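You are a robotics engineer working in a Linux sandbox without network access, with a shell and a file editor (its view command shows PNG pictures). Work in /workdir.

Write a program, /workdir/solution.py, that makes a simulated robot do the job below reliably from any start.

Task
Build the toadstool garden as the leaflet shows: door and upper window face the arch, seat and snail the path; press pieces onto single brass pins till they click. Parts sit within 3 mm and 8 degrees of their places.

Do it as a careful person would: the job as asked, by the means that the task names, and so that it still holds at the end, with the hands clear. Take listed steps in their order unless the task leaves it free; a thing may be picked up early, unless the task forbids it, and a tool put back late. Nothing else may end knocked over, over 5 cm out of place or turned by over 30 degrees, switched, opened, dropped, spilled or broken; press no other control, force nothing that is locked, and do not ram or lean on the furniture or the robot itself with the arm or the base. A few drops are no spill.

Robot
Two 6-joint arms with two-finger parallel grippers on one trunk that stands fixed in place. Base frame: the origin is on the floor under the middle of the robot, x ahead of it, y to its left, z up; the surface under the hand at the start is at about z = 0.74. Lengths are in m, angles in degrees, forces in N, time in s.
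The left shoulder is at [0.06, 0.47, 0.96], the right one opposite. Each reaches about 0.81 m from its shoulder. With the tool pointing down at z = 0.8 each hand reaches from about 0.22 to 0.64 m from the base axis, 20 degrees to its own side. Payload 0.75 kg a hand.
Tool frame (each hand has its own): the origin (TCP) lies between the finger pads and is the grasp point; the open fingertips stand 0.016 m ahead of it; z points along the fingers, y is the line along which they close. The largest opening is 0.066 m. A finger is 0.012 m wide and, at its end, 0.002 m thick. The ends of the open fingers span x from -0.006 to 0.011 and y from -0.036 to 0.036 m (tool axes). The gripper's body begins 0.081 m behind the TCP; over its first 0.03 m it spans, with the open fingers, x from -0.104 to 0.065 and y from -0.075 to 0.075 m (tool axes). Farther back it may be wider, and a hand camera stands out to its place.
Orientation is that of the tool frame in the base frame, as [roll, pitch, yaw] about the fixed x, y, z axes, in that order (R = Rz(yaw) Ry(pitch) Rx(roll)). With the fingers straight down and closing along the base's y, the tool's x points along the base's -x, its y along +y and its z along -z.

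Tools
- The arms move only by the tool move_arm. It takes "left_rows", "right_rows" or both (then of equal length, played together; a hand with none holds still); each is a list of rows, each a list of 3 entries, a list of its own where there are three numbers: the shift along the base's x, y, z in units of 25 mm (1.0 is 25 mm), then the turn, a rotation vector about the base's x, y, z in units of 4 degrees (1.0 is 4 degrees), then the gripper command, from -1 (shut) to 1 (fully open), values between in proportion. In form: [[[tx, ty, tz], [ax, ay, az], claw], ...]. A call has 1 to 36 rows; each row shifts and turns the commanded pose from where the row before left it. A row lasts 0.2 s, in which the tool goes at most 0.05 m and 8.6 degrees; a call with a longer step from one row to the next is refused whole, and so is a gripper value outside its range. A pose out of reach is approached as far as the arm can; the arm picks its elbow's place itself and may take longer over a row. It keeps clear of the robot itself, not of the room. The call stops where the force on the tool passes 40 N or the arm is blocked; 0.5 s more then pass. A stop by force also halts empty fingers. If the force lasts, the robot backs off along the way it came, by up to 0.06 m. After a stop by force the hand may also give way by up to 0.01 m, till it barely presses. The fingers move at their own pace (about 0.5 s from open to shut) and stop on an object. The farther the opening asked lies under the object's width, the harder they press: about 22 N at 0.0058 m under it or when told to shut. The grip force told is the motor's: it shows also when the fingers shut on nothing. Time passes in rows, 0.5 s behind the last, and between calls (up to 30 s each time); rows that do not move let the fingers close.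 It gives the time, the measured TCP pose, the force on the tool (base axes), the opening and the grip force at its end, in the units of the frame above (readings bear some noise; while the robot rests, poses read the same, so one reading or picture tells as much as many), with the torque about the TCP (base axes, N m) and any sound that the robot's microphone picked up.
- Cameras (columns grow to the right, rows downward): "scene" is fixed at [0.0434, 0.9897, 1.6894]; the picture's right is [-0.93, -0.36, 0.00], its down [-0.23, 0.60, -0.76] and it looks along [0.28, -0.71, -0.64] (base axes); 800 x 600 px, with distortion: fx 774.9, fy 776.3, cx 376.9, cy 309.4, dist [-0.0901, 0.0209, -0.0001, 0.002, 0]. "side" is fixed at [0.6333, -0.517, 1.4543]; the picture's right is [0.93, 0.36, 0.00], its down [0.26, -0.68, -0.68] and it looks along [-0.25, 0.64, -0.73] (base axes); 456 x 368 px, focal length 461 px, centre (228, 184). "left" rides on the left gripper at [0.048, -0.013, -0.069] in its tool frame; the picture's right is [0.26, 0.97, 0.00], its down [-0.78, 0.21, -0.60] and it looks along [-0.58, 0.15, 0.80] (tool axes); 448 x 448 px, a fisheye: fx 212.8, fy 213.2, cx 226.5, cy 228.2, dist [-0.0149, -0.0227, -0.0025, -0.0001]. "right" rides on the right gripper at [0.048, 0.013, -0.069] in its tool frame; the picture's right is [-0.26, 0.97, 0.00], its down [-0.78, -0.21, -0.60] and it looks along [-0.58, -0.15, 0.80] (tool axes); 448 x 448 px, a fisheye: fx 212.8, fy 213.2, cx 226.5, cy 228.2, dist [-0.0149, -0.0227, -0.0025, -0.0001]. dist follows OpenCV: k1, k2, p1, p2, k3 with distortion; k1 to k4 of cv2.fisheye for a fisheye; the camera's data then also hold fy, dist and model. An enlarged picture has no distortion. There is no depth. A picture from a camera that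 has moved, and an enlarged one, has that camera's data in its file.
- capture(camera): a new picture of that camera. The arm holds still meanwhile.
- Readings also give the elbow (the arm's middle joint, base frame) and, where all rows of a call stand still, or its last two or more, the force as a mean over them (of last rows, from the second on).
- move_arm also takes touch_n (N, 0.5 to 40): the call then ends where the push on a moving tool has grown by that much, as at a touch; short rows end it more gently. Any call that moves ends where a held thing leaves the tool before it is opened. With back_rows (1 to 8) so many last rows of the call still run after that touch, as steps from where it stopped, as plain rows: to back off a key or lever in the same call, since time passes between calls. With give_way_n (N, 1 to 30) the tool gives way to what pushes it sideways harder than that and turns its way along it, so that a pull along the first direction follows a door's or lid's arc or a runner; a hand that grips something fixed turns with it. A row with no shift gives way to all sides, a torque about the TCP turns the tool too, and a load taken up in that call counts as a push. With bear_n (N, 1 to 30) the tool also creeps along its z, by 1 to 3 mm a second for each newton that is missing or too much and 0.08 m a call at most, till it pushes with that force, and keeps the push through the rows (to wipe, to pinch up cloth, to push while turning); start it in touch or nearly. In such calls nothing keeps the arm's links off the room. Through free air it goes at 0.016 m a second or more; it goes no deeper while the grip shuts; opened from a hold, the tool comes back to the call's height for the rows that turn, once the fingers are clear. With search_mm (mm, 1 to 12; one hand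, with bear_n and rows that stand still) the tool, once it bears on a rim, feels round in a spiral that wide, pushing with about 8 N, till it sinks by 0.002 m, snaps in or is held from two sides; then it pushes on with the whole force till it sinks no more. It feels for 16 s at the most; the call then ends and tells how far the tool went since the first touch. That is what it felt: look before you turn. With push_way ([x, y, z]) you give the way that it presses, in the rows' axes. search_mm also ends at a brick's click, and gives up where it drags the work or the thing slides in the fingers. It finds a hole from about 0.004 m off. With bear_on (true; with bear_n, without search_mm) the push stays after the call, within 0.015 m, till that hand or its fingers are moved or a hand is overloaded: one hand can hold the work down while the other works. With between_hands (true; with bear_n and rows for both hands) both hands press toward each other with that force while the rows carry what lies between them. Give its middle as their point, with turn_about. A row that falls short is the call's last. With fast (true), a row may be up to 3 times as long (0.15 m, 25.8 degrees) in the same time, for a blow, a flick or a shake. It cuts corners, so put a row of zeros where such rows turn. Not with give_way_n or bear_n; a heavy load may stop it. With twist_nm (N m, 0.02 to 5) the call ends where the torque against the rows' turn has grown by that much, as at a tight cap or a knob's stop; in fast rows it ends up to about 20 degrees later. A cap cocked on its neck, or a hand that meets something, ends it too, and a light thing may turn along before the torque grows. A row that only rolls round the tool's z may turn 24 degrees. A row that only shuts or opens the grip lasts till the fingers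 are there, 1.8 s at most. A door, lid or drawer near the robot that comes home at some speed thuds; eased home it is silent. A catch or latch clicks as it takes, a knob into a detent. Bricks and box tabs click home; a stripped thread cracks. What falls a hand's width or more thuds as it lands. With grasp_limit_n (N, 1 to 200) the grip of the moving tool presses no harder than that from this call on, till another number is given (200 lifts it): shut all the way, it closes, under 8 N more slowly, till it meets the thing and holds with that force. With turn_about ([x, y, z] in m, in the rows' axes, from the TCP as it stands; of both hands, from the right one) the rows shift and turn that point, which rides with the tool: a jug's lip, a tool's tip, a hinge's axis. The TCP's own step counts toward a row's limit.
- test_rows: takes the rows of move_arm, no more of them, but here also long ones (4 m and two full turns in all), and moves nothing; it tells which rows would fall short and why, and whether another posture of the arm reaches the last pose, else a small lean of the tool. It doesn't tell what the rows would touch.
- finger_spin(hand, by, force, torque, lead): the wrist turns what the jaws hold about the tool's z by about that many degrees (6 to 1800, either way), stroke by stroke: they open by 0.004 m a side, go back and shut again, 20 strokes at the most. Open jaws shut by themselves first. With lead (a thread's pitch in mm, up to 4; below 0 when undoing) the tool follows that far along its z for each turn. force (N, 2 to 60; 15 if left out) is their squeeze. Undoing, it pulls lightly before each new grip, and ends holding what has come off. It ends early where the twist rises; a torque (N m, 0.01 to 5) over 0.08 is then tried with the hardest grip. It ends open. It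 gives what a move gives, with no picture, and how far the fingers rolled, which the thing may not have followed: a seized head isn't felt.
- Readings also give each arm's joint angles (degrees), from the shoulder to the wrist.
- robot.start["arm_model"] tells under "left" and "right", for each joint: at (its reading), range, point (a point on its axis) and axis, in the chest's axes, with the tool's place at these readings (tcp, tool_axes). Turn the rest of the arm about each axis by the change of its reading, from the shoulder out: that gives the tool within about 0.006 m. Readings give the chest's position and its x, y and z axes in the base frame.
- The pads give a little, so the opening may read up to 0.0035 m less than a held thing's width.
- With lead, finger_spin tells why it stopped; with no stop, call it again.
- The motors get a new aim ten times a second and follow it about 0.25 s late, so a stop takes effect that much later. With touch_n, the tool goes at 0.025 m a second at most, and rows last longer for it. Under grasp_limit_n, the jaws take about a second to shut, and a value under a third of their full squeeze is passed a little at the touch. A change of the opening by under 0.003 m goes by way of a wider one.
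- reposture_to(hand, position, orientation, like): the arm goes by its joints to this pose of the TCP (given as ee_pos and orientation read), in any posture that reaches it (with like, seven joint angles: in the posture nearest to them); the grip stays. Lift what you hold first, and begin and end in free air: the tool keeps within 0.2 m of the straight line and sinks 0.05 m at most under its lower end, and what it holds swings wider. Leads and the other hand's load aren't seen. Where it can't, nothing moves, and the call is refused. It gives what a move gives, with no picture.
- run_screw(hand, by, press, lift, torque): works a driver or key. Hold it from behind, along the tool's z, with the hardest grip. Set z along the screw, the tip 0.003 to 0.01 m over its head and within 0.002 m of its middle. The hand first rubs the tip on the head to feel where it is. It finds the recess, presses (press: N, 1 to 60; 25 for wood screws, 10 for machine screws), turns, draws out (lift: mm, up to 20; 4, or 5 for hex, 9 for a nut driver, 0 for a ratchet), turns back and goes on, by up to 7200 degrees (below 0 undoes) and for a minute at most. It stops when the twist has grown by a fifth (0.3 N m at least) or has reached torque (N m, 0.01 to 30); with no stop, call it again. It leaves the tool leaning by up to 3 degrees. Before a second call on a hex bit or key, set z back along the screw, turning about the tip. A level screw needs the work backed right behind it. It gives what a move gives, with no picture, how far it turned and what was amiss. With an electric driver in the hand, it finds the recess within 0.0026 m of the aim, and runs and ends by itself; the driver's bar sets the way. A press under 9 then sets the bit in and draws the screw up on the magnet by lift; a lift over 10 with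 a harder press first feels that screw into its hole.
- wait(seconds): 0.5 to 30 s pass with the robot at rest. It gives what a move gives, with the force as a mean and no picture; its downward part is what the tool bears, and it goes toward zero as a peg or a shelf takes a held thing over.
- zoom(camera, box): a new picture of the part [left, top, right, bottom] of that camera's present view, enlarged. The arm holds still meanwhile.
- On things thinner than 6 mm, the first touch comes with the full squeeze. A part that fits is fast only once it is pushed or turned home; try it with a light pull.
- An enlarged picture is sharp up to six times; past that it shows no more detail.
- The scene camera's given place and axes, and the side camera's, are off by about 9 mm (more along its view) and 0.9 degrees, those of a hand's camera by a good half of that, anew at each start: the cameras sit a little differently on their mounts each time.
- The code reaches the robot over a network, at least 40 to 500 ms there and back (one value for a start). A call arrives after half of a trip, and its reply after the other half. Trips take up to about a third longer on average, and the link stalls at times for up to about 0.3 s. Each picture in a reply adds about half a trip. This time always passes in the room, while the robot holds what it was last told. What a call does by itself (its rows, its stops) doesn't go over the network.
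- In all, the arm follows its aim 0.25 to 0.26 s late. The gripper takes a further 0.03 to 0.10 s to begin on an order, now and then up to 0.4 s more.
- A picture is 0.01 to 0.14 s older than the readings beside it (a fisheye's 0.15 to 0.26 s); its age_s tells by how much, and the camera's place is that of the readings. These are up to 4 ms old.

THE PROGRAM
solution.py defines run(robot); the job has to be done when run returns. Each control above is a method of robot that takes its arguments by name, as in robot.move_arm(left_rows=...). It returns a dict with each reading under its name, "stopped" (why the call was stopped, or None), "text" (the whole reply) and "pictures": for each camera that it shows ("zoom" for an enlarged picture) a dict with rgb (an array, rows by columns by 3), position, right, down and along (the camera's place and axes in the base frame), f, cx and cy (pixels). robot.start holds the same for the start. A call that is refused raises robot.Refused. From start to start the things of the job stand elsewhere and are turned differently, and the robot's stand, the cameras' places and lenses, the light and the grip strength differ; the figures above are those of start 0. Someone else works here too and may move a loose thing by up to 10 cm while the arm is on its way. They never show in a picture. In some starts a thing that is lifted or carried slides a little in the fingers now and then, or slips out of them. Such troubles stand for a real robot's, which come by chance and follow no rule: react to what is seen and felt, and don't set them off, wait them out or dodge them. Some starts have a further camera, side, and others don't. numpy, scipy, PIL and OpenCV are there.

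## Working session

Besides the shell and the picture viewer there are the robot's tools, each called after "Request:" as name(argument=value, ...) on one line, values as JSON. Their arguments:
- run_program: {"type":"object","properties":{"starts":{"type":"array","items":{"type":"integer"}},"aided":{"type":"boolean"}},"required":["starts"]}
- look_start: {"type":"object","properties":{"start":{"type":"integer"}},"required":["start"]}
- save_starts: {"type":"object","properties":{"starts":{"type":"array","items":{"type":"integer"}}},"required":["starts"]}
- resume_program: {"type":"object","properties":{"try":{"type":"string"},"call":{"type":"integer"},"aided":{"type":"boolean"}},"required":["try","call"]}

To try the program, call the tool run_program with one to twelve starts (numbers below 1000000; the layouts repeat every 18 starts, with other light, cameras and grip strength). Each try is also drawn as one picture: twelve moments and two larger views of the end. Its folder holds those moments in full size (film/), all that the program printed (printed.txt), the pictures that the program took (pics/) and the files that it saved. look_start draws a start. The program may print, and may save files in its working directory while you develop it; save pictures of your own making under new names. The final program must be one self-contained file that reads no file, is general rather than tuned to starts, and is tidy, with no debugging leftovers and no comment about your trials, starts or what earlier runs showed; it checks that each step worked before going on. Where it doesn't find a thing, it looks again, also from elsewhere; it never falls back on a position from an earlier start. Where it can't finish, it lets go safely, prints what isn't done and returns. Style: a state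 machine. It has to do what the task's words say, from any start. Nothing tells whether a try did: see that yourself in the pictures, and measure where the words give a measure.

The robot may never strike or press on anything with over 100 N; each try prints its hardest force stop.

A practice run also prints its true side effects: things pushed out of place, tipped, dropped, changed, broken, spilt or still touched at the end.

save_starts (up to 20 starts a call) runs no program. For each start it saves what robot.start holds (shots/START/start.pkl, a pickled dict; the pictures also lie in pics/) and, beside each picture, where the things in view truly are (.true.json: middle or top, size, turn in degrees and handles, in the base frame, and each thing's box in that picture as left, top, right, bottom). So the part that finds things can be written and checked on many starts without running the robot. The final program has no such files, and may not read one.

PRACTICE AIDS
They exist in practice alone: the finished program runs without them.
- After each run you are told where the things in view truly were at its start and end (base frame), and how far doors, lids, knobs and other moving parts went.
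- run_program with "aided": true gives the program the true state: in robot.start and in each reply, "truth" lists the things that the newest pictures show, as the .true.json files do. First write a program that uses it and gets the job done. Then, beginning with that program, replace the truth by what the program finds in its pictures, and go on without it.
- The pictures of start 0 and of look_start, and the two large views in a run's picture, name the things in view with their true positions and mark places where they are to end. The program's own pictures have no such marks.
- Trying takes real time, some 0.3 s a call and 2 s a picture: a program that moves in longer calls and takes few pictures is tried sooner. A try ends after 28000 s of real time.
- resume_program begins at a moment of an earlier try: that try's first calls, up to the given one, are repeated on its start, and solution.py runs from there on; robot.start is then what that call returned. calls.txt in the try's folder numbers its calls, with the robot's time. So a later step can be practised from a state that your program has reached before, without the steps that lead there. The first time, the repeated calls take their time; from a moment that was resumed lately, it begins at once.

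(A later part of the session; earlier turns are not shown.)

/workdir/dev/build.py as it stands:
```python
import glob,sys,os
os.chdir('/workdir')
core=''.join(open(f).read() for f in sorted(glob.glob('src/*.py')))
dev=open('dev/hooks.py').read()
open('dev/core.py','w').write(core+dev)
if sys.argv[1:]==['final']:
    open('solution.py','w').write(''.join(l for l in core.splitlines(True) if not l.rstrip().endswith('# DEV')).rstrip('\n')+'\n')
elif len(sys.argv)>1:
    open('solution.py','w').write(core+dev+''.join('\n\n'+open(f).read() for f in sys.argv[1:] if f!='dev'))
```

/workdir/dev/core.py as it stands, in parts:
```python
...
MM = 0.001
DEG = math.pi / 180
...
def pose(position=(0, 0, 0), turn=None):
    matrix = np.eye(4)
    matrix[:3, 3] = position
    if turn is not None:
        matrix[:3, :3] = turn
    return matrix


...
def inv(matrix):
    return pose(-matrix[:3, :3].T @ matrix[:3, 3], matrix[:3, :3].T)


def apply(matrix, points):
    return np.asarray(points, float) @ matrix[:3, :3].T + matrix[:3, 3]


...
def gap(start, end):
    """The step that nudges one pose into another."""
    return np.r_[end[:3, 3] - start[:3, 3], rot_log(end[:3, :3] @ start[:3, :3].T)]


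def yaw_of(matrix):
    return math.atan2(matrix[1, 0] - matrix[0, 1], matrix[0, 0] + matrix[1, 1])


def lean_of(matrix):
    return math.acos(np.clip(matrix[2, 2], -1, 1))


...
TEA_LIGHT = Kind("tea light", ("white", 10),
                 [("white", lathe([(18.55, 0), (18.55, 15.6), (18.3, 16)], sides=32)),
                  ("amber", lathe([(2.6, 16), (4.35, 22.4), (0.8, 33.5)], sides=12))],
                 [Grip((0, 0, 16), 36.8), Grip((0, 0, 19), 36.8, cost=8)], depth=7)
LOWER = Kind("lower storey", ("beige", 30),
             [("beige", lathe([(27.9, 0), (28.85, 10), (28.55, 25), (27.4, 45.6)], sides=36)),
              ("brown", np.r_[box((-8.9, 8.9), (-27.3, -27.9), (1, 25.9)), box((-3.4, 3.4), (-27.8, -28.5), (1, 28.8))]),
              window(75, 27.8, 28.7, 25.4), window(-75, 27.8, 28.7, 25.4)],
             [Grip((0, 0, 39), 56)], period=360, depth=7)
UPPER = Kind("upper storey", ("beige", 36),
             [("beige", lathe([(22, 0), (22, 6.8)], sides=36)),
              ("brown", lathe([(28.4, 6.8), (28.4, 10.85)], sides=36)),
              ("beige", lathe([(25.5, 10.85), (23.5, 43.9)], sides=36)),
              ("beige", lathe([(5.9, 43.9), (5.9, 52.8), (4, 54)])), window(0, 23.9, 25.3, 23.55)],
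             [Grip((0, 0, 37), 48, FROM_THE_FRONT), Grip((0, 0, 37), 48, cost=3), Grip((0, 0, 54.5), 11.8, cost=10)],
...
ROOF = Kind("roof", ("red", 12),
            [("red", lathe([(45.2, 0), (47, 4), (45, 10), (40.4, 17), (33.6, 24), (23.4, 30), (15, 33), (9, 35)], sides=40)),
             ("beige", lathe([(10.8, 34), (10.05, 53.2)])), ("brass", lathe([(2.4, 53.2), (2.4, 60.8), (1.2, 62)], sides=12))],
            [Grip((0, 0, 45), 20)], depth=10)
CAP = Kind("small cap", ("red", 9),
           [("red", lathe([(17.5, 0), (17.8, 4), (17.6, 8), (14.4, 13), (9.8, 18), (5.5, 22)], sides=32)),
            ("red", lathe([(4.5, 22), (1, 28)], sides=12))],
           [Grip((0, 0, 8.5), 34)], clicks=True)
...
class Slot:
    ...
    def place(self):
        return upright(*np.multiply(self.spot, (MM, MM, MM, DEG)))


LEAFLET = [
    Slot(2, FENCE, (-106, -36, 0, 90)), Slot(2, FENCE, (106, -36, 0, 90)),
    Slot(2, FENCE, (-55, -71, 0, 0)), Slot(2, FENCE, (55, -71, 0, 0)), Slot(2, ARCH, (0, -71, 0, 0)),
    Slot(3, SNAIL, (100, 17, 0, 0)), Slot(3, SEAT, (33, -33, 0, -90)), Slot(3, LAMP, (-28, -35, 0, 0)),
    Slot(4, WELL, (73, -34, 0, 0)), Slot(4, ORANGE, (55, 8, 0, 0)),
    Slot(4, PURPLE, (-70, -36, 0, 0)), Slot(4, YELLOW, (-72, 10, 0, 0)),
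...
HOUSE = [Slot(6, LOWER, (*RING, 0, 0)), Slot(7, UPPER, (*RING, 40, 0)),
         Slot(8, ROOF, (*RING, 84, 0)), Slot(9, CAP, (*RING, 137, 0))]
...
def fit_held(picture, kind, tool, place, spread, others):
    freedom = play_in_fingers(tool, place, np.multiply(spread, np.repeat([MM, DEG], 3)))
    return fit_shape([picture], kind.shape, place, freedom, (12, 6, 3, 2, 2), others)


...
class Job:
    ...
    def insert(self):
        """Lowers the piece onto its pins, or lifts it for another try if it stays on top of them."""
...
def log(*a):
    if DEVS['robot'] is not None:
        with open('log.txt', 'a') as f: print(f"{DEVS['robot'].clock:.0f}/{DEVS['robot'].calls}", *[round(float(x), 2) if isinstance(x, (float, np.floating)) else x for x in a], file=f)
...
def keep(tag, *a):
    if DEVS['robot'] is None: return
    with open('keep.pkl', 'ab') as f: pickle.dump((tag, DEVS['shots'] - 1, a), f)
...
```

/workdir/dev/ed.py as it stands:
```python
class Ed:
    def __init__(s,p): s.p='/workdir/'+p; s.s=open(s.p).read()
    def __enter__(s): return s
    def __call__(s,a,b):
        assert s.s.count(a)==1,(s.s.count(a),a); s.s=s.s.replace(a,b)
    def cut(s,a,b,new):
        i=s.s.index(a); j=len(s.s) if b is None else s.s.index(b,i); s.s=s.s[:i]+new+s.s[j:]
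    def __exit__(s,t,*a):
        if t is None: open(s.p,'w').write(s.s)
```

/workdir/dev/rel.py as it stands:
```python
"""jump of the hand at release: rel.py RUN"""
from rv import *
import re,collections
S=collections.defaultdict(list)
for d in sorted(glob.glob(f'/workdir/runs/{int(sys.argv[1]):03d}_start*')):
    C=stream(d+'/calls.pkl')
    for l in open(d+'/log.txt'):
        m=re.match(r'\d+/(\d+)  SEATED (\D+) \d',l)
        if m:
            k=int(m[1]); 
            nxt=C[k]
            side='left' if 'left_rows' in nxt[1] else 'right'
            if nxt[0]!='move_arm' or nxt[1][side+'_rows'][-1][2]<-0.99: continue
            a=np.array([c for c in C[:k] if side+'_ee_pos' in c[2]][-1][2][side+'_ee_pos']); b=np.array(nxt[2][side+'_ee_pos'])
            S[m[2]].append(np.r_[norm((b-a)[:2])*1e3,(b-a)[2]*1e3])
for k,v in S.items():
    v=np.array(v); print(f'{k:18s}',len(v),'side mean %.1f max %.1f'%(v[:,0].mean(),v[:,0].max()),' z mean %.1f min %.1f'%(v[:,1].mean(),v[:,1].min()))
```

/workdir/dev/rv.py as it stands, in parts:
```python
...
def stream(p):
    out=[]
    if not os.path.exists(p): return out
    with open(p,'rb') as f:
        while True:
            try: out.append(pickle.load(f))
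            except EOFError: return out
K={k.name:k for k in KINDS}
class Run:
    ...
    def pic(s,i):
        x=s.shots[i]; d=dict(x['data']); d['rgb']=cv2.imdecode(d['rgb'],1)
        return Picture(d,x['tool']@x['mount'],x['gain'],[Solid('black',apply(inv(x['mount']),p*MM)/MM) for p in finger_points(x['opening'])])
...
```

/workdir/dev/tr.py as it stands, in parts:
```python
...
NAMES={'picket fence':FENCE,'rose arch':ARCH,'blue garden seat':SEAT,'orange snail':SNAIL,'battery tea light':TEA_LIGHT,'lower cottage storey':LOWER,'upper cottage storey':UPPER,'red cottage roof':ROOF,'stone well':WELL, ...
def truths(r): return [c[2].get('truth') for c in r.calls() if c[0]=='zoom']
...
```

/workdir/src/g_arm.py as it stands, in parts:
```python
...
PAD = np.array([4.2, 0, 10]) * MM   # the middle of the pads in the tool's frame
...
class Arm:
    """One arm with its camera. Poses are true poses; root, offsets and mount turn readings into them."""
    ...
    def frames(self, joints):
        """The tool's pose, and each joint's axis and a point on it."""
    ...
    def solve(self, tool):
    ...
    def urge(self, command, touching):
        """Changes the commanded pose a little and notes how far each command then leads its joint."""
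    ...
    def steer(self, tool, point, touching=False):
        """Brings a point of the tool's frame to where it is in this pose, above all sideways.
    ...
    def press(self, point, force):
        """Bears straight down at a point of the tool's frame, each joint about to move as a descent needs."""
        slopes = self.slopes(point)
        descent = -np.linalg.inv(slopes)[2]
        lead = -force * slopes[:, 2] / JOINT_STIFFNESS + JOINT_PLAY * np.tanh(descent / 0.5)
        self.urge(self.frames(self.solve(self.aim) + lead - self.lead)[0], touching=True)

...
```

View /workdir/dev/v.png

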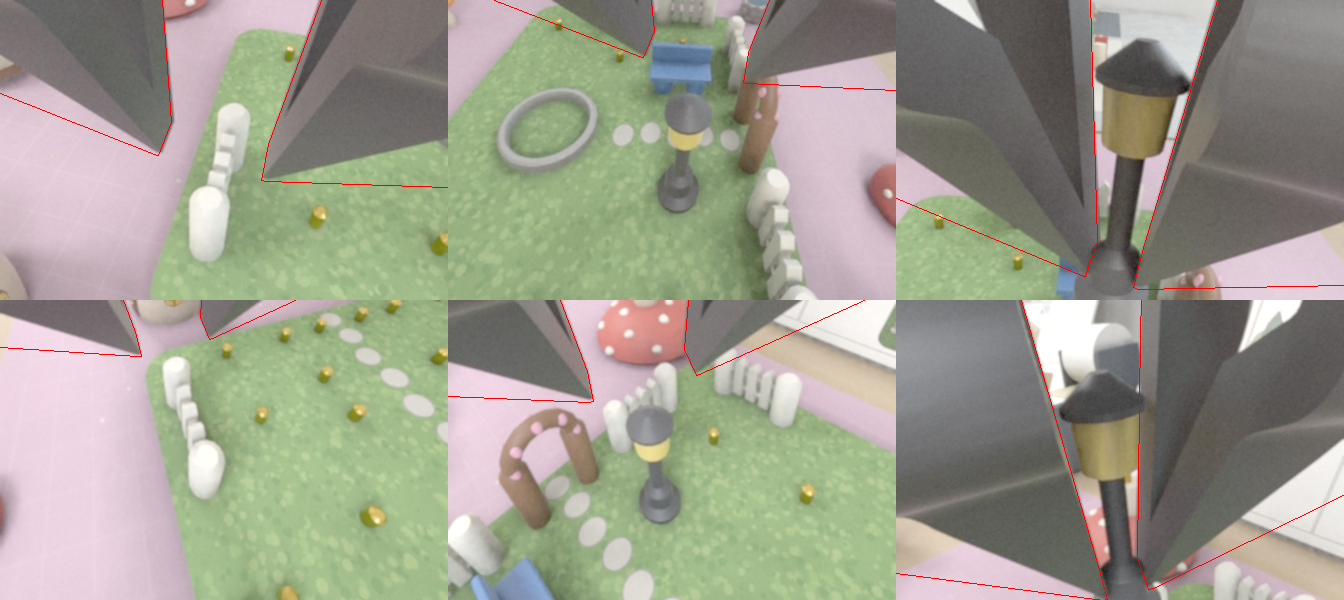

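```bash
cd /workdir/dev; cat > /tmp/a.py <<'E'
import sys; sys.path.insert(0,'/workdir/dev')
from tr import *
import collections
S=collections.defaultdict(list)
for st in (60,59,58,57,55,53):
    r=Run(22,st); T=truths(r)
    for t,i,a in r.keep:
        if t=='held':
            k=K[a[0]]; c=[x for x in (T[i] or []) if NAMES.get(x['name']) is k]
            p=r.pic(i); f=fit_held(p,k,r.shots[i]['tool'],a[1],(1.5,0.4,1.5,2,3,3),[])
            row=[f.support,f.length,norm(gap(a[1],f.place)[:3])/MM,norm(gap(a[1],f.place)[3:])/DEG,0,0]
            if c:
                x=min(c,key=lambda x:norm(x['centre']-a[1][:3,3])); row[4:]=abs(x['tilt']-lean_of(a[1])/DEG),abs(x['tilt']-lean_of(f.place)/DEG)
                if st==60 and 48<=i<=56: print(i,x['tilt'],x['yaw'],round(lean_of(f.place)/DEG,1),round(yaw_of(f.place)/DEG,1),round(yaw_of(a[1])/DEG,1),f.support.round(2),f.length)
            S[k.name].append(row)
for k,v in S.items():
    v=np.array(v); print(f'{k:18s}',len(v),'sup %.2f min %.2f len %.0f shift %.1f turn %.1f | tilt err old %.1f/%.1f new %.1f/%.1f'%(v[:,0].mean(),v[:,0].min(),v[:,1].mean(),v[:,2].mean(),v[:,3].mean(),v[:,4].mean(),v[:,4].max(),v[:,5].mean(),v[:,5].max()))
E
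python /tmp/a.py
```

```text
48 0 88.0 2.1 -93.2 -89.6 0.69 88
49 3 88.0 1.7 -94.2 -90.2 0.72 87
50 4 89.0 2.4 -89.3 -88.5 0.55 87
51 5 87.0 0.1 -90.7 -90.1 0.58 86
52 3 90.0 2.5 -93.1 -90.5 0.76 80
53 8 90.0 6.2 -93.1 -90.4 0.73 79
54 7 91.0 4.9 -91.8 -89.4 0.67 80
55 6 91.0 4.7 -92.4 -89.7 0.69 82
56 6 91.0 1.8 -92.3 -89.8 0.63 85
fence              87 sup 0.80 min 0.55 len 146 shift 0.3 turn 0.7 | tilt err old 0.8/6.6 new 0.6/4.9
arch               20 sup 0.73 min 0.54 len 246 shift 0.2 turn 0.2 | tilt err old 0.5/1.5 new 0.6/2.5
snail              20 sup 0.72 min 0.61 len 153 shift 0.1 turn 0.2 | tilt err old 0.6/1.7 new 0.6/1.9
seat               20 sup 0.84 min 0.66 len 156 shift 0.1 turn 0.3 | tilt err old 0.4/1.0 new 0.4/1.0
lamp               13 sup 0.72 min 0.58 len 231 shift 0.1 turn 1.1 | tilt err old 0.0/0.0 new 0.0/0.0
well               13 sup 0.69 min 0.55 len 146 shift 0.2 turn 0.8 | tilt err old 0.7/1.8 new 0.8/2.8
orange toadstool   12 sup 0.81 min 0.66 len 134 shift 0.1 turn 0.4 | tilt err old 0.5/1.5 new 0.5/1.6
purple toadstool   17 sup 0.73 min 0.55 len 135 shift 0.1 turn 0.3 | tilt err old 0.4/0.9 new 0.4/0.9
yellow toadstool   13 sup 0.72 min 0.60 len 137 shift 0.1 turn 0.4 | tilt err old 0.5/0.9 new 0.5/0.9
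tea light          18 sup 0.83 min 0.62 len 175 shift 0.1 turn 0.7 | tilt err old 0.4/0.8 new 0.5/1.2
tree               25 sup 0.54 min 0.41 len 255 shift 0.1 turn 0.6 | tilt err old 0.0/0.0 new 0.0/0.0
lower storey       18 sup 0.83 min 0.74 len 294 shift 0.0 turn 0.0 | tilt err old 0.2/0.6 new 0.2/0.6
upper storey       18 sup 0.91 min 0.84 len 358 shift 0.0 turn 0.1 | tilt err old 0.4/0.9 new 0.4/0.9
roof               18 sup 0.78 min 0.65 len 363 shift 0.0 turn 0.5 | tilt err old 0.5/2.3 new 0.5/2.3
small cap          13 sup 0.64 min 0.56 len 136 shift 0.1 turn 0.6 | tilt err old 0.0/0.0 new 0.0/0.0
```

```bash
cd /workdir/dev; cat > house.py <<'E'
"""house offsets on the base (from the check pictures): house.py RUN"""
from rv import *
for d in sorted(glob.glob(f'/workdir/runs/{int(sys.argv[1]):03d}_start*')):
    keep_=stream(d+'/keep.pkl'); out=[]; base=None
    for t,i,a in keep_:
        if t=='lawn' and a[0] is not None: base=a[0]
        if t=='check' and K[a[0]] in (TEA_LIGHT,LOWER,UPPER,ROOF,CAP):
            p=inv(base)@a[1]; s=[s for s in LEAFLET if s.kind is K[a[0]]][0]; e=(p[:3,3]-s.place[:3,3])/MM
            out.append(f"{a[0][:3]}({e[0]:.1f},{e[1]:.1f},{e[2]:.1f}"+(f";{yaw_of(p)/DEG:.1f})" if K[a[0]].period else ")"))
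    print(d.split('_start')[1],' '.join(out))
E
python house.py 22; python house.py 20; grep -A40 "ITEM lower" ../runs/022_start53/log.txt | grep -v "steer\|shot" | cut -c1-110 | tail -13;  grep -A60 "ITEM upper" ../runs/022_start53/log.txt | grep -v "steer\|shot" | cut -c1-110 | sed -n 5,22p
```

```text
53 tea(0.8,0.1,0.5) low(0.1,0.8,1.1;0.1) upp(-0.0,0.3,-0.7;0.1) roo(-1.6,-1.4,-0.3) sma(-1.7,-1.2,0.1)
55 tea(0.3,-0.4,0.1) low(-1.0,-1.3,0.9;-0.1) upp(-0.3,-0.7,-0.6;-0.2) roo(-0.8,-2.3,-0.5) sma(-1.1,-1.9,0.0)
57 tea(-0.6,0.1,0.3) low(-0.2,-0.0,0.8;-0.0) upp(-0.5,-0.5,-0.6;0.5) roo(-0.7,-0.3,-0.6) sma(-0.7,-0.4,0.0)
58 tea(-0.3,0.2,-0.2) low(0.3,-1.2,0.9;-0.2) upp(-0.2,-0.2,-0.7;0.1) roo(2.0,1.3,-0.2) sma(1.7,1.0,-0.2)
59 tea(-0.2,-0.2,1.4) low(0.3,0.8,1.1;0.7) upp(1.5,1.1,-0.6;-0.4) roo(1.9,0.8,-0.4) sma(2.3,0.2,0.9)
60 tea(-0.1,-0.5,0.4) low(-1.0,-1.2,0.8;-0.1) upp(-1.2,-0.6,-0.7;-0.1) roo(-0.6,-0.2,-0.9) sma(-0.5,0.0,-0.4)
61 tea(0.8,-0.0,0.2) low(-0.2,-0.9,0.8;-0.8) upp(-1.3,-1.2,-0.7;0.2) roo(-1.7,-0.9,-0.4) sma(-1.3,-0.7,-0.2)
62 tea(-0.5,0.1,1.0) low(-0.7,0.2,0.9;0.3) upp(0.5,-0.4,-0.7;0.4) roo(-0.1,0.3,-1.2) sma(0.3,-1.0,-0.4)
63 tea(-0.2,0.2,0.3) low(0.1,0.2,0.9;0.3) upp(-1.2,-0.4,-0.7;-0.0) roo(-1.4,0.1,-0.4) sma(-1.3,0.2,-0.1)
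45 tea(-0.3,-0.4,0.3) low(-0.3,-1.0,0.8;-0.4) upp(-1.4,-0.6,-0.4;-0.4) roo(-1.5,-1.1,-0.6) sma(-0.9,-0.7,0.1)
48 tea(0.1,-0.2,0.1) low(-0.4,-0.8,0.6;0.2) upp(-0.3,-0.7,-0.8;0.1) roo(-0.2,0.0,-0.6) sma(-1.7,-1.2,-1.7)
50 tea(-0.3,-0.5,0.7) low(0.9,0.2,0.8;-0.4) upp(1.5,0.9,-0.8;-0.3) roo(1.8,0.8,-0.6) sma(0.4,2.7,-0.9)
51 tea(0.1,0.2,0.2) low(0.5,0.7,0.6;0.0) upp(0.7,0.8,-0.7;0.4) roo(-0.6,-0.5,-0.4) sma(-0.5,-0.3,0.1)
52 tea(0.7,0.0,0.7) low(0.7,0.1,0.7;-0.8) upp(-0.3,0.2,-0.1;-0.1) roo(-0.2,-0.5,-1.0) sma(0.8,0.8,-0.4)
53 tea(0.3,-0.1,0.3) low(-0.8,0.7,1.1;-0.3) upp(0.0,1.9,-0.6;-0.3) roo(-0.9,-0.5,-0.3) sma(-0.8,-0.4,0.9)
54 tea(0.6,1.0,0.2) low(-0.7,-0.8,0.8;-0.8) upp(-0.8,-1.4,-0.7;0.8) roo(0.0,-0.1,-0.3) sma(1.4,1.2,-0.1)
55 
56 tea(-0.3,-0.5,0.5) low(-1.0,-1.0,0.9;0.0) upp(-0.8,-1.2,-0.6;0.1) roo(-0.6,-1.3,-0.7) sma(-0.5,-0.9,0.2)
879/648   held 0.88 288 [ 0.  0.  0.  0. -0. -0.] 54.8
879/648   lawn [ 0.2 -0.   0.1  0.1  0.  -0. ]
883/652   over [0.1 0.1 6.9 0.4 0.8 0.6]
887/656   in [ 0.7 -0.3  1.6  0.5  0.9  0.5] False
888/657   press 2 [ 0.8 -0.   0.9  0.6  0.8  0.6] False
888/659   held 0.85 287 [-0.   0.   0.   0.1 -0.2  0. ] 54.8
888/659   lawn [-0.1 -0.1  0.2  0.  -0.   0. ]
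888/659  SEATED lower storey 0 [ 0.9 -0.1  1.1  0.3  0.8  0.4] False
892/661   left [ 0.  -0.1 -1.   0.2  0.2 -0.1]
892/662   lawn [-0.  -0.1 -0.2  0.  -0.   0. ]
892/662  CHECK lower storey 0.88 [ 0.8 -0.1  1.1 -0.1 -0.2  0.1]
892/662 ITEM upper storey (0, 32, 40, 0) from [319.4 263.1] left [ 0.  0. 37.] tilt 20.0 cost 0.79
898/665   look 0.95 [-0.5 -0.2 -0.3 -0.   0.   0.9]
912/674   held 0.91 381 [-0.   0.  -0.   0.4  0.1 -0. ] 47.2
912/674   lawn [-0.2 -0.1 -0.1  0.1  0.1 -0. ]
912/674   under 0.71 153 [ 0.6 -0.4  0.3  0.2 -0.3  0.4]
914/676   held 0.91 381 [-0.  0. -0. -0. -0. -0.] 47.2
914/676   lawn [-0.5  0.4 -0.4  0.1  0.1 -0. ]
914/676   under 0.71 161 [ 0.6 -0.4  0.3  0.2 -0.4  0.4]
916/678   over [ 0.3  0.3  7.2 -0.2 -0.2  0.2]
919/682   in [-0.1 -0.5  2.4  0.5  0.4  0.3] False
920/683   press 2 [-0.6  0.7 -0.6  0.8  0.5  0.3] False
921/685   held 0.91 378 [ 0.   0.  -0.   0.  -0.1  0. ] 47.2
921/685   lawn [-0.3  0.4 -0.3  0.   0.1  0. ]
921/685   under 0.7 159 [0.3 0.1 0.2 0.2 0.2 0.4]
921/685  SEATED upper storey 0 [-0.4  0.1 -0.7  0.7  0.4  0.3] False
925/687   left [ 0.2  0.6 -0.3  0.1 -0.1  0.1]
925/688   lawn [-0.5 -0.  -0.5  0.   0.1 -0. ]
925/688   under 0.75 106 [ 0.1  0.3  0.1 -0.1 -0.1  0.3]
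925/688  CHECK upper storey 0.94 [ 0.2 -0.3 -0.8  0.  -0.2  0.1]
925/688 ITEM roof (0, 32, 84, 0) from [590.  331.8] left [ 0.  0. 45.] tilt 20.0 cost 0.16
```

```bash
cd /workdir; python - <<'E'
import sys; sys.path.insert(0,'dev')
from ed import Ed
with Ed('src/g_arm.py') as e:
    e('''        """Comes down to a pose in short steps, and hardly at all while the point is off to a side."""
        for _ in range(20):
            miss = self.miss(tool, point)
            aside, height = norm(miss[:2]), -miss[2]
            if aside < tolerance and height < MM:
                return True
''','''        """Comes down to a pose in short steps, and hardly at all while the point is off to a side.

        It gives up where something bears the hand.
        """
        heights = []
        for _ in range(20):
            miss = self.miss(tool, point)
            aside, height = norm(miss[:2]), -miss[2]
            heights.append(height)
            if aside < tolerance and height < MM:
                return True
            if len(heights) > 4 and min(heights[-4:]) > max(heights[-5] - MM, 1.5 * MM):
                return False
''')
    e('''    def set_fingers(self, opening):''','''    def ease(self):
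        """Stops pushing, so that the hand stays where it is when the fingers open."""
        self.urge(self.frames(self.solve(self.aim) - self.lead)[0], touching=True)

    def set_fingers(self, opening):''')
with Ed('src/k_job.py') as e:
    e('''        arm.press(self.held[:3, 3], 2)
        if not arm.clicked:''','''        arm.ease()
        if not arm.clicked:''')
    e('''        seated = arm.clicked if kind.clicks else self.height() < 2.2 * MM
        return self.release if seated else self.retry
''','''        if not (arm.clicked if kind.clicks else self.height() < kind.depth / 2):
            return self.retry
        return self.centre if self.move.slot in HOUSE[:-1] else self.release

    def centre(self):
        """Shifts a part of the house within its play, so that the house stands straight over the ring."""
        arm, foot, middle = self.arm, self.held[:3, 3], apply(self.base, self.move.own[:3, 3])
        for _ in range(4):
            miss = (middle - apply(arm.tool, foot)) * (1, 1, 0)
            log('  centre', miss / MM)  # DEV
            if norm(miss) < 0.7 * MM:
                break
            arm.steer(pose(miss) @ arm.tool, foot, touching=True)
        return self.release
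''')
    e('''        self.arm.press(self.held[:3, 3], 0)
''','''        self.arm.ease()
''')
    e("        arm.press(PAD, 0)\n","        arm.ease()\n")
E
python dev/build.py dev
```

```text
(no output)
```

Request:
run_program(starts=[64,65,66,67,68,69,70,72,74], aided=true)

```text
start 64: the program ran to its end; ended at 820 s after 487 calls; force stops 0; side effects: garden fence on the floor; picture: runs/023_start64/film.png
truly, at the start (base frame, m): garden base middle [0.482, -0.088, 0.753], turned -90.0 degrees; picket fence middle [0.509, -0.318, 0.755], turned -105.0 degrees; picket fence middle [0.423, -0.258, 0.755], turned 13.0 degrees; picket fence middle [0.32, -0.272, 0.755], turned -53.0 degrees; picket fence middle [0.605, -0.162, 0.755], turned 128.0 degrees; rose arch middle [0.546, -0.304, 0.768], turned -91.0 degrees; blue garden seat middle [0.594, -0.345, 0.755], turned 129.0 degrees; orange snail middle [0.292, -0.003, 0.756], turned 14.0 degrees; battery tea light middle [0.326, -0.069, 0.757], turned 159.0 degrees; lower cottage storey middle [0.389, 0.119, 0.763], turned -83.0 degrees; upper cottage storey middle [0.482, 0.116, 0.767], turned -98.0 degrees; red cottage roof middle [0.587, 0.139, 0.771], turned -88.0 degrees; stone well middle [0.276, 0.054, 0.75], turned 3.0 degrees; tiny yellow toadstool middle [0.274, -0.141, 0.758], turned 120.0 degrees; tiny purple toadstool middle [0.291, -0.198, 0.758], turned 33.0 degrees; tiny orange toadstool middle [0.326, -0.336, 0.758], turned 174.0 degrees
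truly, at the end (base frame, m): garden base middle [0.482, -0.088, 0.753], turned -90.0 degrees; picket fence middle [0.411, -0.033, 0.773], turned -90.0 degrees; picket fence middle [0.446, -0.194, 0.773], turned -1.0 degrees; picket fence middle [0.003, -0.572, 0.006], turned -160.0 degrees; picket fence middle [0.411, -0.143, 0.773], turned 90.0 degrees; rose arch middle [0.411, -0.088, 0.786], turned -91.0 degrees; blue garden seat middle [0.594, -0.345, 0.755], turned 129.0 degrees; orange snail middle [0.292, -0.003, 0.756], turned 14.0 degrees; battery tea light middle [0.326, -0.069, 0.757], turned 159.0 degrees; lower cottage storey middle [0.389, 0.119, 0.763], turned -83.0 degrees; upper cottage storey middle [0.482, 0.116, 0.767], turned -98.0 degrees; red cottage roof middle [0.587, 0.139, 0.771], turned -88.0 degrees; stone well middle [0.276, 0.054, 0.75], turned 3.0 degrees; tiny yellow toadstool middle [0.274, -0.141, 0.758], turned 120.0 degrees; tiny purple toadstool middle [0.291, -0.198, 0.758], turned 33.0 degrees; tiny orange toadstool middle [0.326, -0.336, 0.758], turned 174.0 degrees
trouble: the arm was stopped: stopped in row 5 (right hand): the held thing left the tool; the commanded pose is now the measured one
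trouble: no way was found to fetch the fence
trouble: no way was found to fetch the fence
trouble: no way was found to fetch the fence
not in place: fence, snail, seat, lamp, well, orange toadstool, purple toadstool, yellow toadstool, tea light, tree, tree, lower storey, upper storey, roof, small cap
cpu 91 shots 183 MB 349

start 65: the program ran to its end; ended at 1129 s after 859 calls; force stops 0; side effects: none; picture: runs/023_start65/film.png
truly, at the start (base frame, m): garden base middle [0.482, 0.112, 0.753], turned -90.0 degrees; picket fence middle [0.583, -0.14, 0.755], turned -18.0 degrees; picket fence middle [0.6, 0.216, 0.755], turned -100.0 degrees; picket fence middle [0.488, -0.123, 0.755], turned 110.0 degrees; picket fence middle [0.638, 0.105, 0.755], turned 90.0 degrees; rose arch middle [0.557, -0.076, 0.768], turned -79.0 degrees; blue garden seat middle [0.653, -0.074, 0.755], turned -179.0 degrees; orange snail middle [0.438, -0.055, 0.756], turned 91.0 degrees; battery tea light middle [0.286, 0.133, 0.757], turned -168.0 degrees; lower cottage storey middle [0.412, 0.32, 0.763], turned -73.0 degrees; upper cottage storey middle [0.533, 0.307, 0.767], turned -98.0 degrees; red cottage roof middle [0.653, 0.315, 0.771], turned -86.0 degrees; stone well middle [0.289, 0.06, 0.75], turned 59.0 degrees; tiny yellow toadstool middle [0.308, -0.043, 0.758], turned 88.0 degrees; tiny purple toadstool middle [0.363, 0.064, 0.758], turned 83.0 degrees; tiny orange toadstool middle [0.297, 0.202, 0.758], turned -56.0 degrees
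truly, at the end (base frame, m): garden base middle [0.481, 0.113, 0.753], turned -90.0 degrees; picket fence middle [0.411, 0.058, 0.773], turned 90.0 degrees; picket fence middle [0.444, 0.219, 0.773], turned -180.0 degrees; picket fence middle [0.445, 0.006, 0.773], turned 180.0 degrees; picket fence middle [0.41, 0.167, 0.773], turned 90.0 degrees; rose arch middle [0.41, 0.113, 0.786], turned -90.0 degrees; blue garden seat middle [0.448, 0.08, 0.773], turned 180.0 degrees; orange snail middle [0.498, 0.017, 0.774], turned -90.0 degrees; battery tea light middle [0.513, 0.113, 0.775], turned -59.0 degrees; lower cottage storey middle [0.513, 0.112, 0.781], turned -90.0 degrees; upper cottage storey middle [0.514, 0.112, 0.824], turned -89.0 degrees; red cottage roof middle [0.514, 0.112, 0.872], turned -116.0 degrees; stone well middle [0.447, 0.04, 0.768], turned 36.0 degrees; tiny yellow toadstool middle [0.491, 0.185, 0.776], turned 119.0 degrees; tiny purple toadstool middle [0.445, 0.183, 0.776], turned -18.0 degrees; tiny orange toadstool middle [0.489, 0.058, 0.776], turned 22.0 degrees
the garden is built
cpu 81 shots 138 MB 351

start 66: the program ran to its end; ended at 1170 s after 943 calls; force stops 0; side effects: none; picture: runs/023_start66/film.png
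truly, at the start (base frame, m): garden base middle [0.512, -0.039, 0.753], turned -86.0 degrees; picket fence middle [0.687, -0.158, 0.755], turned 135.0 degrees; picket fence middle [0.519, -0.221, 0.755], turned -40.0 degrees; picket fence middle [0.57, -0.284, 0.755], turned -33.0 degrees; picket fence middle [0.355, -0.192, 0.755], turned -116.0 degrees; rose arch middle [0.569, -0.214, 0.768], turned -82.0 degrees; blue garden seat middle [0.421, -0.29, 0.755], turned -148.0 degrees; orange snail middle [0.343, -0.271, 0.756], turned 111.0 degrees; battery tea light middle [0.425, 0.218, 0.757], turned -106.0 degrees; lower cottage storey middle [0.44, 0.142, 0.763], turned -81.0 degrees; upper cottage storey middle [0.539, 0.192, 0.767], turned -115.0 degrees; red cottage roof middle [0.643, 0.173, 0.771], turned -85.0 degrees; stone well middle [0.343, -0.117, 0.75], turned -141.0 degrees; tiny yellow toadstool middle [0.618, -0.207, 0.758], turned -145.0 degrees; tiny purple toadstool middle [0.416, -0.222, 0.758], turned -105.0 degrees; tiny orange toadstool middle [0.664, -0.049, 0.758], turned 140.0 degrees
truly, at the end (base frame, m): garden base middle [0.511, -0.039, 0.753], turned -86.0 degrees; picket fence middle [0.467, 0.064, 0.773], turned -176.0 degrees; picket fence middle [0.436, 0.01, 0.773], turned -87.0 degrees; picket fence middle [0.483, -0.147, 0.773], turned 4.0 degrees; picket fence middle [0.444, -0.1, 0.773], turned -85.0 degrees; rose arch middle [0.44, -0.044, 0.786], turned -86.0 degrees; blue garden seat middle [0.481, -0.075, 0.773], turned -176.0 degrees; orange snail middle [0.535, -0.134, 0.774], turned -86.0 degrees; battery tea light middle [0.542, -0.037, 0.775], turned 116.0 degrees; lower cottage storey middle [0.542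, -0.036, 0.781], turned -85.0 degrees; upper cottage storey middle [0.542, -0.036, 0.824], turned -85.0 degrees; red cottage roof middle [0.542, -0.036, 0.872], turned -125.0 degrees; stone well middle [0.483, -0.115, 0.768], turned -152.0 degrees; tiny yellow toadstool middle [0.516, 0.033, 0.776], turned -152.0 degrees; tiny purple toadstool middle [0.47, 0.028, 0.776], turned -90.0 degrees; tiny orange toadstool middle [0.523, -0.093, 0.776], turned -154.0 degrees
trouble: the tea light is not where it was
trouble: the hand does not get down to the upper storey
the garden is built
cpu 79 shots 180 MB 365

start 67: the program ran to its end; ended at 934 s after 732 calls; force stops 0; side effects: none; picture: runs/023_start67/film.png
truly, at the start (base frame, m): garden base middle [0.479, -0.103, 0.753], turned -90.0 degrees; picket fence middle [0.516, -0.335, 0.755], turned -52.0 degrees; picket fence middle [0.355, -0.292, 0.755], turned -130.0 degrees; picket fence middle [0.621, -0.01, 0.755], turned 50.0 degrees; picket fence middle [0.623, -0.151, 0.755], turned 107.0 degrees; rose arch middle [0.616, -0.267, 0.768], turned -106.0 degrees; blue garden seat middle [0.756, -0.343, 0.755], turned -6.0 degrees; orange snail middle [0.61, -0.354, 0.756], turned -20.0 degrees; battery tea light middle [0.338, 0.018, 0.757], turned 7.0 degrees; lower cottage storey middle [0.405, 0.097, 0.763], turned -75.0 degrees; upper cottage storey middle [0.485, 0.142, 0.767], turned -110.0 degrees; red cottage roof middle [0.582, 0.112, 0.771], turned -90.0 degrees; stone well middle [0.298, -0.333, 0.75], turned 117.0 degrees; tiny yellow toadstool middle [0.278, -0.054, 0.758], turned -95.0 degrees; tiny purple toadstool middle [0.462, -0.305, 0.758], turned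 -178.0 degrees; tiny orange toadstool middle [0.278, -0.147, 0.758], turned -57.0 degrees
truly, at the end (base frame, m): garden base middle [0.479, -0.103, 0.753], turned -90.0 degrees; picket fence middle [0.407, -0.158, 0.773], turned 90.0 degrees; picket fence middle [0.442, -0.209, 0.773], turned 180.0 degrees; picket fence middle [0.408, -0.048, 0.773], turned 89.0 degrees; picket fence middle [0.443, 0.003, 0.773], turned 180.0 degrees; rose arch middle [0.408, -0.103, 0.786], turned -91.0 degrees; blue garden seat middle [0.446, -0.136, 0.773], turned 179.0 degrees; orange snail middle [0.495, -0.2, 0.774], turned -90.0 degrees; battery tea light middle [0.511, -0.103, 0.775], turned -6.0 degrees; lower cottage storey middle [0.511, -0.104, 0.781], turned -90.0 degrees; upper cottage storey middle [0.511, -0.104, 0.824], turned -90.0 degrees; red cottage roof middle [0.51, -0.104, 0.872], turned -136.0 degrees; stone well middle [0.444, -0.176, 0.768], turned 171.0 degrees; tiny yellow toadstool middle [0.489, -0.031, 0.776], turned -156.0 degrees; tiny purple toadstool middle [0.443, -0.033, 0.776], turned -132.0 degrees; tiny orange toadstool middle [0.486, -0.158, 0.776], turned 112.0 degrees
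the garden is built
cpu 75 shots 136 MB 362

start 68: the program ran to its end; ended at 1063 s after 724 calls; force stops 0; side effects: none; picture: runs/023_start68/film.png
truly, at the start (base frame, m): garden base middle [0.482, -0.088, 0.753], turned -90.0 degrees; picket fence middle [0.309, -0.157, 0.755], turned 32.0 degrees; picket fence middle [0.291, -0.359, 0.755], turned -83.0 degrees; picket fence middle [0.327, -0.225, 0.755], turned 164.0 degrees; picket fence middle [0.576, -0.327, 0.755], turned 103.0 degrees; rose arch middle [0.52, -0.254, 0.768], turned -53.0 degrees; blue garden seat middle [0.448, -0.258, 0.755], turned 84.0 degrees; orange snail middle [0.621, -0.096, 0.756], turned -125.0 degrees; battery tea light middle [0.373, -0.292, 0.757], turned -99.0 degrees; lower cottage storey middle [0.318, 0.158, 0.763], turned 153.0 degrees; upper cottage storey middle [0.468, 0.104, 0.767], turned -108.0 degrees; red cottage roof middle [0.619, 0.131, 0.771], turned -90.0 degrees; stone well middle [0.628, -0.148, 0.75], turned 74.0 degrees; tiny yellow toadstool middle [0.607, -0.233, 0.758], turned -94.0 degrees; tiny purple toadstool middle [0.296, -0.105, 0.758], turned -156.0 degrees; tiny orange toadstool middle [0.289, -0.299, 0.758], turned 145.0 degrees
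truly, at the end (base frame, m): garden base middle [0.482, -0.088, 0.753], turned -90.0 degrees; picket fence middle [0.411, -0.033, 0.773], turned 90.0 degrees; picket fence middle [0.446, 0.018, 0.773], turned 0.0 degrees; picket fence middle [0.445, -0.194, 0.773], turned 180.0 degrees; picket fence middle [0.411, -0.143, 0.773], turned 90.0 degrees; rose arch middle [0.411, -0.088, 0.786], turned 90.0 degrees; blue garden seat middle [0.449, -0.121, 0.773], turned -179.0 degrees; orange snail middle [0.499, -0.184, 0.774], turned -90.0 degrees; battery tea light middle [0.514, -0.087, 0.775], turned -143.0 degrees; lower cottage storey middle [0.513, -0.088, 0.781], turned -91.0 degrees; upper cottage storey middle [0.513, -0.089, 0.824], turned -90.0 degrees; red cottage roof middle [0.513, -0.089, 0.872], turned -132.0 degrees; stone well middle [0.448, -0.161, 0.768], turned 138.0 degrees; tiny yellow toadstool middle [0.492, -0.016, 0.776], turned -82.0 degrees; tiny purple toadstool middle [0.446, -0.018, 0.776], turned 180.0 degrees; tiny orange toadstool middle [0.49, -0.143, 0.776], turned 75.0 degrees
the garden is built
cpu 90 shots 134 MB 362

start 69: the program ran to its end; ended at 1016 s after 769 calls; force stops 0; side effects: none; picture: runs/023_start69/film.png
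truly, at the start (base frame, m): garden base middle [0.479, 0.022, 0.753], turned -91.0 degrees; picket fence middle [0.575, -0.239, 0.755], turned 113.0 degrees; picket fence middle [0.62, -0.138, 0.755], turned -90.0 degrees; picket fence middle [0.341, 0.011, 0.755], turned 44.0 degrees; picket fence middle [0.295, -0.126, 0.755], turned 90.0 degrees; rose arch middle [0.513, -0.151, 0.768], turned -78.0 degrees; blue garden seat middle [0.334, -0.15, 0.755], turned -69.0 degrees; orange snail middle [0.433, -0.138, 0.756], turned -174.0 degrees; battery tea light middle [0.322, 0.169, 0.757], turned -87.0 degrees; lower cottage storey middle [0.407, 0.197, 0.763], turned -75.0 degrees; upper cottage storey middle [0.474, 0.274, 0.767], turned -101.0 degrees; red cottage roof middle [0.626, 0.228, 0.771], turned -87.0 degrees; stone well middle [0.525, -0.228, 0.75], turned 145.0 degrees; tiny yellow toadstool middle [0.646, -0.199, 0.758], turned 83.0 degrees; tiny purple toadstool middle [0.578, -0.156, 0.758], turned -84.0 degrees; tiny orange toadstool middle [0.424, -0.193, 0.758], turned 169.0 degrees
truly, at the end (base frame, m): garden base middle [0.479, 0.022, 0.753], turned -91.0 degrees; picket fence middle [0.408, 0.077, 0.773], turned 89.0 degrees; picket fence middle [0.444, 0.128, 0.773], turned -1.0 degrees; picket fence middle [0.407, -0.032, 0.773], turned 90.0 degrees; picket fence middle [0.441, -0.084, 0.773], turned 180.0 degrees; rose arch middle [0.408, 0.022, 0.786], turned -91.0 degrees; blue garden seat middle [0.445, -0.011, 0.773], turned 179.0 degrees; orange snail middle [0.495, -0.075, 0.774], turned -91.0 degrees; battery tea light middle [0.511, 0.021, 0.775], turned 6.0 degrees; lower cottage storey middle [0.51, 0.022, 0.781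], turned -91.0 degrees; upper cottage storey middle [0.509, 0.022, 0.824], turned -90.0 degrees; red cottage roof middle [0.509, 0.022, 0.872], turned -102.0 degrees; stone well middle [0.444, -0.051, 0.768], turned -134.0 degrees; tiny yellow toadstool middle [0.489, 0.094, 0.776], turned -178.0 degrees; tiny purple toadstool middle [0.443, 0.092, 0.776], turned -57.0 degrees; tiny orange toadstool middle [0.486, -0.033, 0.776], turned 164.0 degrees
the garden is built
cpu 86 shots 137 MB 362

start 70: the program ran to its end; ended at 1121 s after 871 calls; force stops 0; side effects: none; picture: runs/023_start70/film.png
truly, at the start (base frame, m): garden base middle [0.491, 0.017, 0.753], turned -90.0 degrees; picket fence middle [0.332, -0.107, 0.755], turned 147.0 degrees; picket fence middle [0.344, -0.178, 0.755], turned 60.0 degrees; picket fence middle [0.266, -0.149, 0.755], turned 102.0 degrees; picket fence middle [0.692, -0.232, 0.755], turned 81.0 degrees; rose arch middle [0.54, -0.154, 0.768], turned -57.0 degrees; blue garden seat middle [0.626, 0.117, 0.755], turned -66.0 degrees; orange snail middle [0.439, -0.217, 0.756], turned 93.0 degrees; battery tea light middle [0.356, 0.109, 0.757], turned 70.0 degrees; lower cottage storey middle [0.405, 0.212, 0.763], turned -77.0 degrees; upper cottage storey middle [0.485, 0.242, 0.767], turned -110.0 degrees; red cottage roof middle [0.589, 0.236, 0.771], turned -88.0 degrees; stone well middle [0.642, -0.101, 0.75], turned 138.0 degrees; tiny yellow toadstool middle [0.412, -0.15, 0.758], turned -176.0 degrees; tiny purple toadstool middle [0.372, -0.252, 0.758], turned 11.0 degrees; tiny orange toadstool middle [0.591, -0.183, 0.758], turned 101.0 degrees
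truly, at the end (base frame, m): garden base middle [0.491, 0.017, 0.753], turned -90.0 degrees; picket fence middle [0.419, -0.038, 0.773], turned -90.0 degrees; picket fence middle [0.454, -0.089, 0.773], turned 0.0 degrees; picket fence middle [0.42, 0.071, 0.773], turned -90.0 degrees; picket fence middle [0.455, 0.123, 0.773], turned 180.0 degrees; rose arch middle [0.42, 0.017, 0.786], turned -91.0 degrees; blue garden seat middle [0.458, -0.016, 0.773], turned 180.0 degrees; orange snail middle [0.507, -0.08, 0.774], turned -91.0 degrees; battery tea light middle [0.523, 0.016, 0.775], turned 108.0 degrees; lower cottage storey middle [0.522, 0.017, 0.781], turned -90.0 degrees; upper cottage storey middle [0.522, 0.017, 0.824], turned -89.0 degrees; red cottage roof middle [0.521, 0.017, 0.872], turned -133.0 degrees; stone well middle [0.457, -0.056, 0.768], turned -177.0 degrees; tiny yellow toadstool middle [0.501, 0.089, 0.776], turned 105.0 degrees; tiny purple toadstool middle [0.455, 0.087, 0.776], turned 140.0 degrees; tiny orange toadstool middle [0.499, -0.038, 0.776], turned 129.0 degrees
trouble: the seat is not where it was
trouble: the fingers missed the lamp
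the garden is built
cpu 84 shots 178 MB 365

start 72: the program ran to its end; ended at 1126 s after 792 calls; force stops 0; side effects: none; picture: runs/023_start72/film.png
truly, at the start (base frame, m): garden base middle [0.483, 0.11, 0.753], turned -89.0 degrees; picket fence middle [0.615, 0.215, 0.755], turned -56.0 degrees; picket fence middle [0.584, -0.132, 0.755], turned 158.0 degrees; picket fence middle [0.453, -0.077, 0.755], turned 178.0 degrees; picket fence middle [0.448, -0.121, 0.755], turned -8.0 degrees; rose arch middle [0.514, -0.063, 0.768], turned -60.0 degrees; blue garden seat middle [0.572, -0.052, 0.755], turned 84.0 degrees; orange snail middle [0.338, 0.153, 0.756], turned 91.0 degrees; battery tea light middle [0.309, 0.095, 0.757], turned -41.0 degrees; lower cottage storey middle [0.397, 0.291, 0.763], turned 96.0 degrees; upper cottage storey middle [0.486, 0.342, 0.767], turned -116.0 degrees; red cottage roof middle [0.608, 0.333, 0.771], turned 93.0 degrees; stone well middle [0.646, -0.138, 0.75], turned -21.0 degrees; tiny yellow toadstool middle [0.359, 0.001, 0.758], turned -83.0 degrees; tiny purple toadstool middle [0.3, -0.093, 0.758], turned -153.0 degrees; tiny orange toadstool middle [0.309, 0.033, 0.758], turned 163.0 degrees
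truly, at the end (base frame, m): garden base middle [0.483, 0.11, 0.753], turned -90.0 degrees; picket fence middle [0.412, 0.165, 0.773], turned -90.0 degrees; picket fence middle [0.447, 0.216, 0.773], turned -180.0 degrees; picket fence middle [0.413, 0.055, 0.773], turned -90.0 degrees; picket fence middle [0.448, 0.004, 0.773], turned 0.0 degrees; rose arch middle [0.413, 0.11, 0.786], turned -90.0 degrees; blue garden seat middle [0.45, 0.077, 0.773], turned -179.0 degrees; orange snail middle [0.502, 0.014, 0.774], turned -90.0 degrees; battery tea light middle [0.516, 0.11, 0.775], turned -29.0 degrees; lower cottage storey middle [0.514, 0.111, 0.781], turned -89.0 degrees; upper cottage storey middle [0.514, 0.111, 0.824], turned -89.0 degrees; red cottage roof middle [0.515, 0.111, 0.872], turned 64.0 degrees; stone well middle [0.45, 0.037, 0.768], turned 46.0 degrees; tiny yellow toadstool middle [0.493, 0.182, 0.776], turned -52.0 degrees; tiny purple toadstool middle [0.447, 0.18, 0.776], turned 151.0 degrees; tiny orange toadstool middle [0.492, 0.055, 0.776], turned -151.0 degrees
trouble: the orange toadstool is not where it was
the garden is built
cpu 78 shots 154 MB 351

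start 74: the program ran to its end; ended at 1052 s after 813 calls; force stops 0; side effects: none; picture: runs/023_start74/film.png
truly, at the start (base frame, m): garden base middle [0.487, 0.069, 0.753], turned -87.0 degrees; picket fence middle [0.611, -0.115, 0.755], turned 32.0 degrees; picket fence middle [0.692, -0.188, 0.755], turned -119.0 degrees; picket fence middle [0.418, -0.118, 0.755], turned 102.0 degrees; picket fence middle [0.509, -0.144, 0.755], turned 151.0 degrees; rose arch middle [0.62, -0.005, 0.768], turned -72.0 degrees; blue garden seat middle [0.602, -0.176, 0.755], turned -98.0 degrees; orange snail middle [0.27, 0.028, 0.756], turned -107.0 degrees; battery tea light middle [0.321, -0.079, 0.757], turned 168.0 degrees; lower cottage storey middle [0.404, 0.257, 0.763], turned -78.0 degrees; upper cottage storey middle [0.485, 0.292, 0.767], turned -110.0 degrees; red cottage roof middle [0.582, 0.262, 0.771], turned -90.0 degrees; stone well middle [0.429, -0.211, 0.75], turned -57.0 degrees; tiny yellow toadstool middle [0.344, 0.134, 0.758], turned 47.0 degrees; tiny purple toadstool middle [0.494, -0.196, 0.758], turned -137.0 degrees; tiny orange toadstool middle [0.347, -0.005, 0.758], turned 41.0 degrees
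truly, at the end (base frame, m): garden base middle [0.486, 0.069, 0.753], turned -87.0 degrees; picket fence middle [0.413, 0.121, 0.773], turned 93.0 degrees; picket fence middle [0.446, 0.173, 0.773], turned 3.0 degrees; picket fence middle [0.418, 0.011, 0.773], turned 93.0 degrees; picket fence middle [0.456, -0.038, 0.773], turned -177.0 degrees; rose arch middle [0.415, 0.065, 0.786], turned -87.0 degrees; blue garden seat middle [0.454, 0.035, 0.773], turned -178.0 degrees; orange snail middle [0.507, -0.026, 0.774], turned -87.0 degrees; battery tea light middle [0.518, 0.071, 0.775], turned -176.0 degrees; lower cottage storey middle [0.519, 0.07, 0.781], turned -87.0 degrees; upper cottage storey middle [0.518, 0.07, 0.824], turned -86.0 degrees; red cottage roof middle [0.517, 0.07, 0.872], turned -117.0 degrees; stone well middle [0.456, -0.005, 0.768], turned 29.0 degrees; tiny yellow toadstool middle [0.493, 0.141, 0.776], turned 65.0 degrees; tiny purple toadstool middle [0.447, 0.137, 0.776], turned -167.0 degrees; tiny orange toadstool middle [0.497, 0.014, 0.776], turned 48.0 degrees
the garden is built
cpu 84 shots 138 MB 363
```

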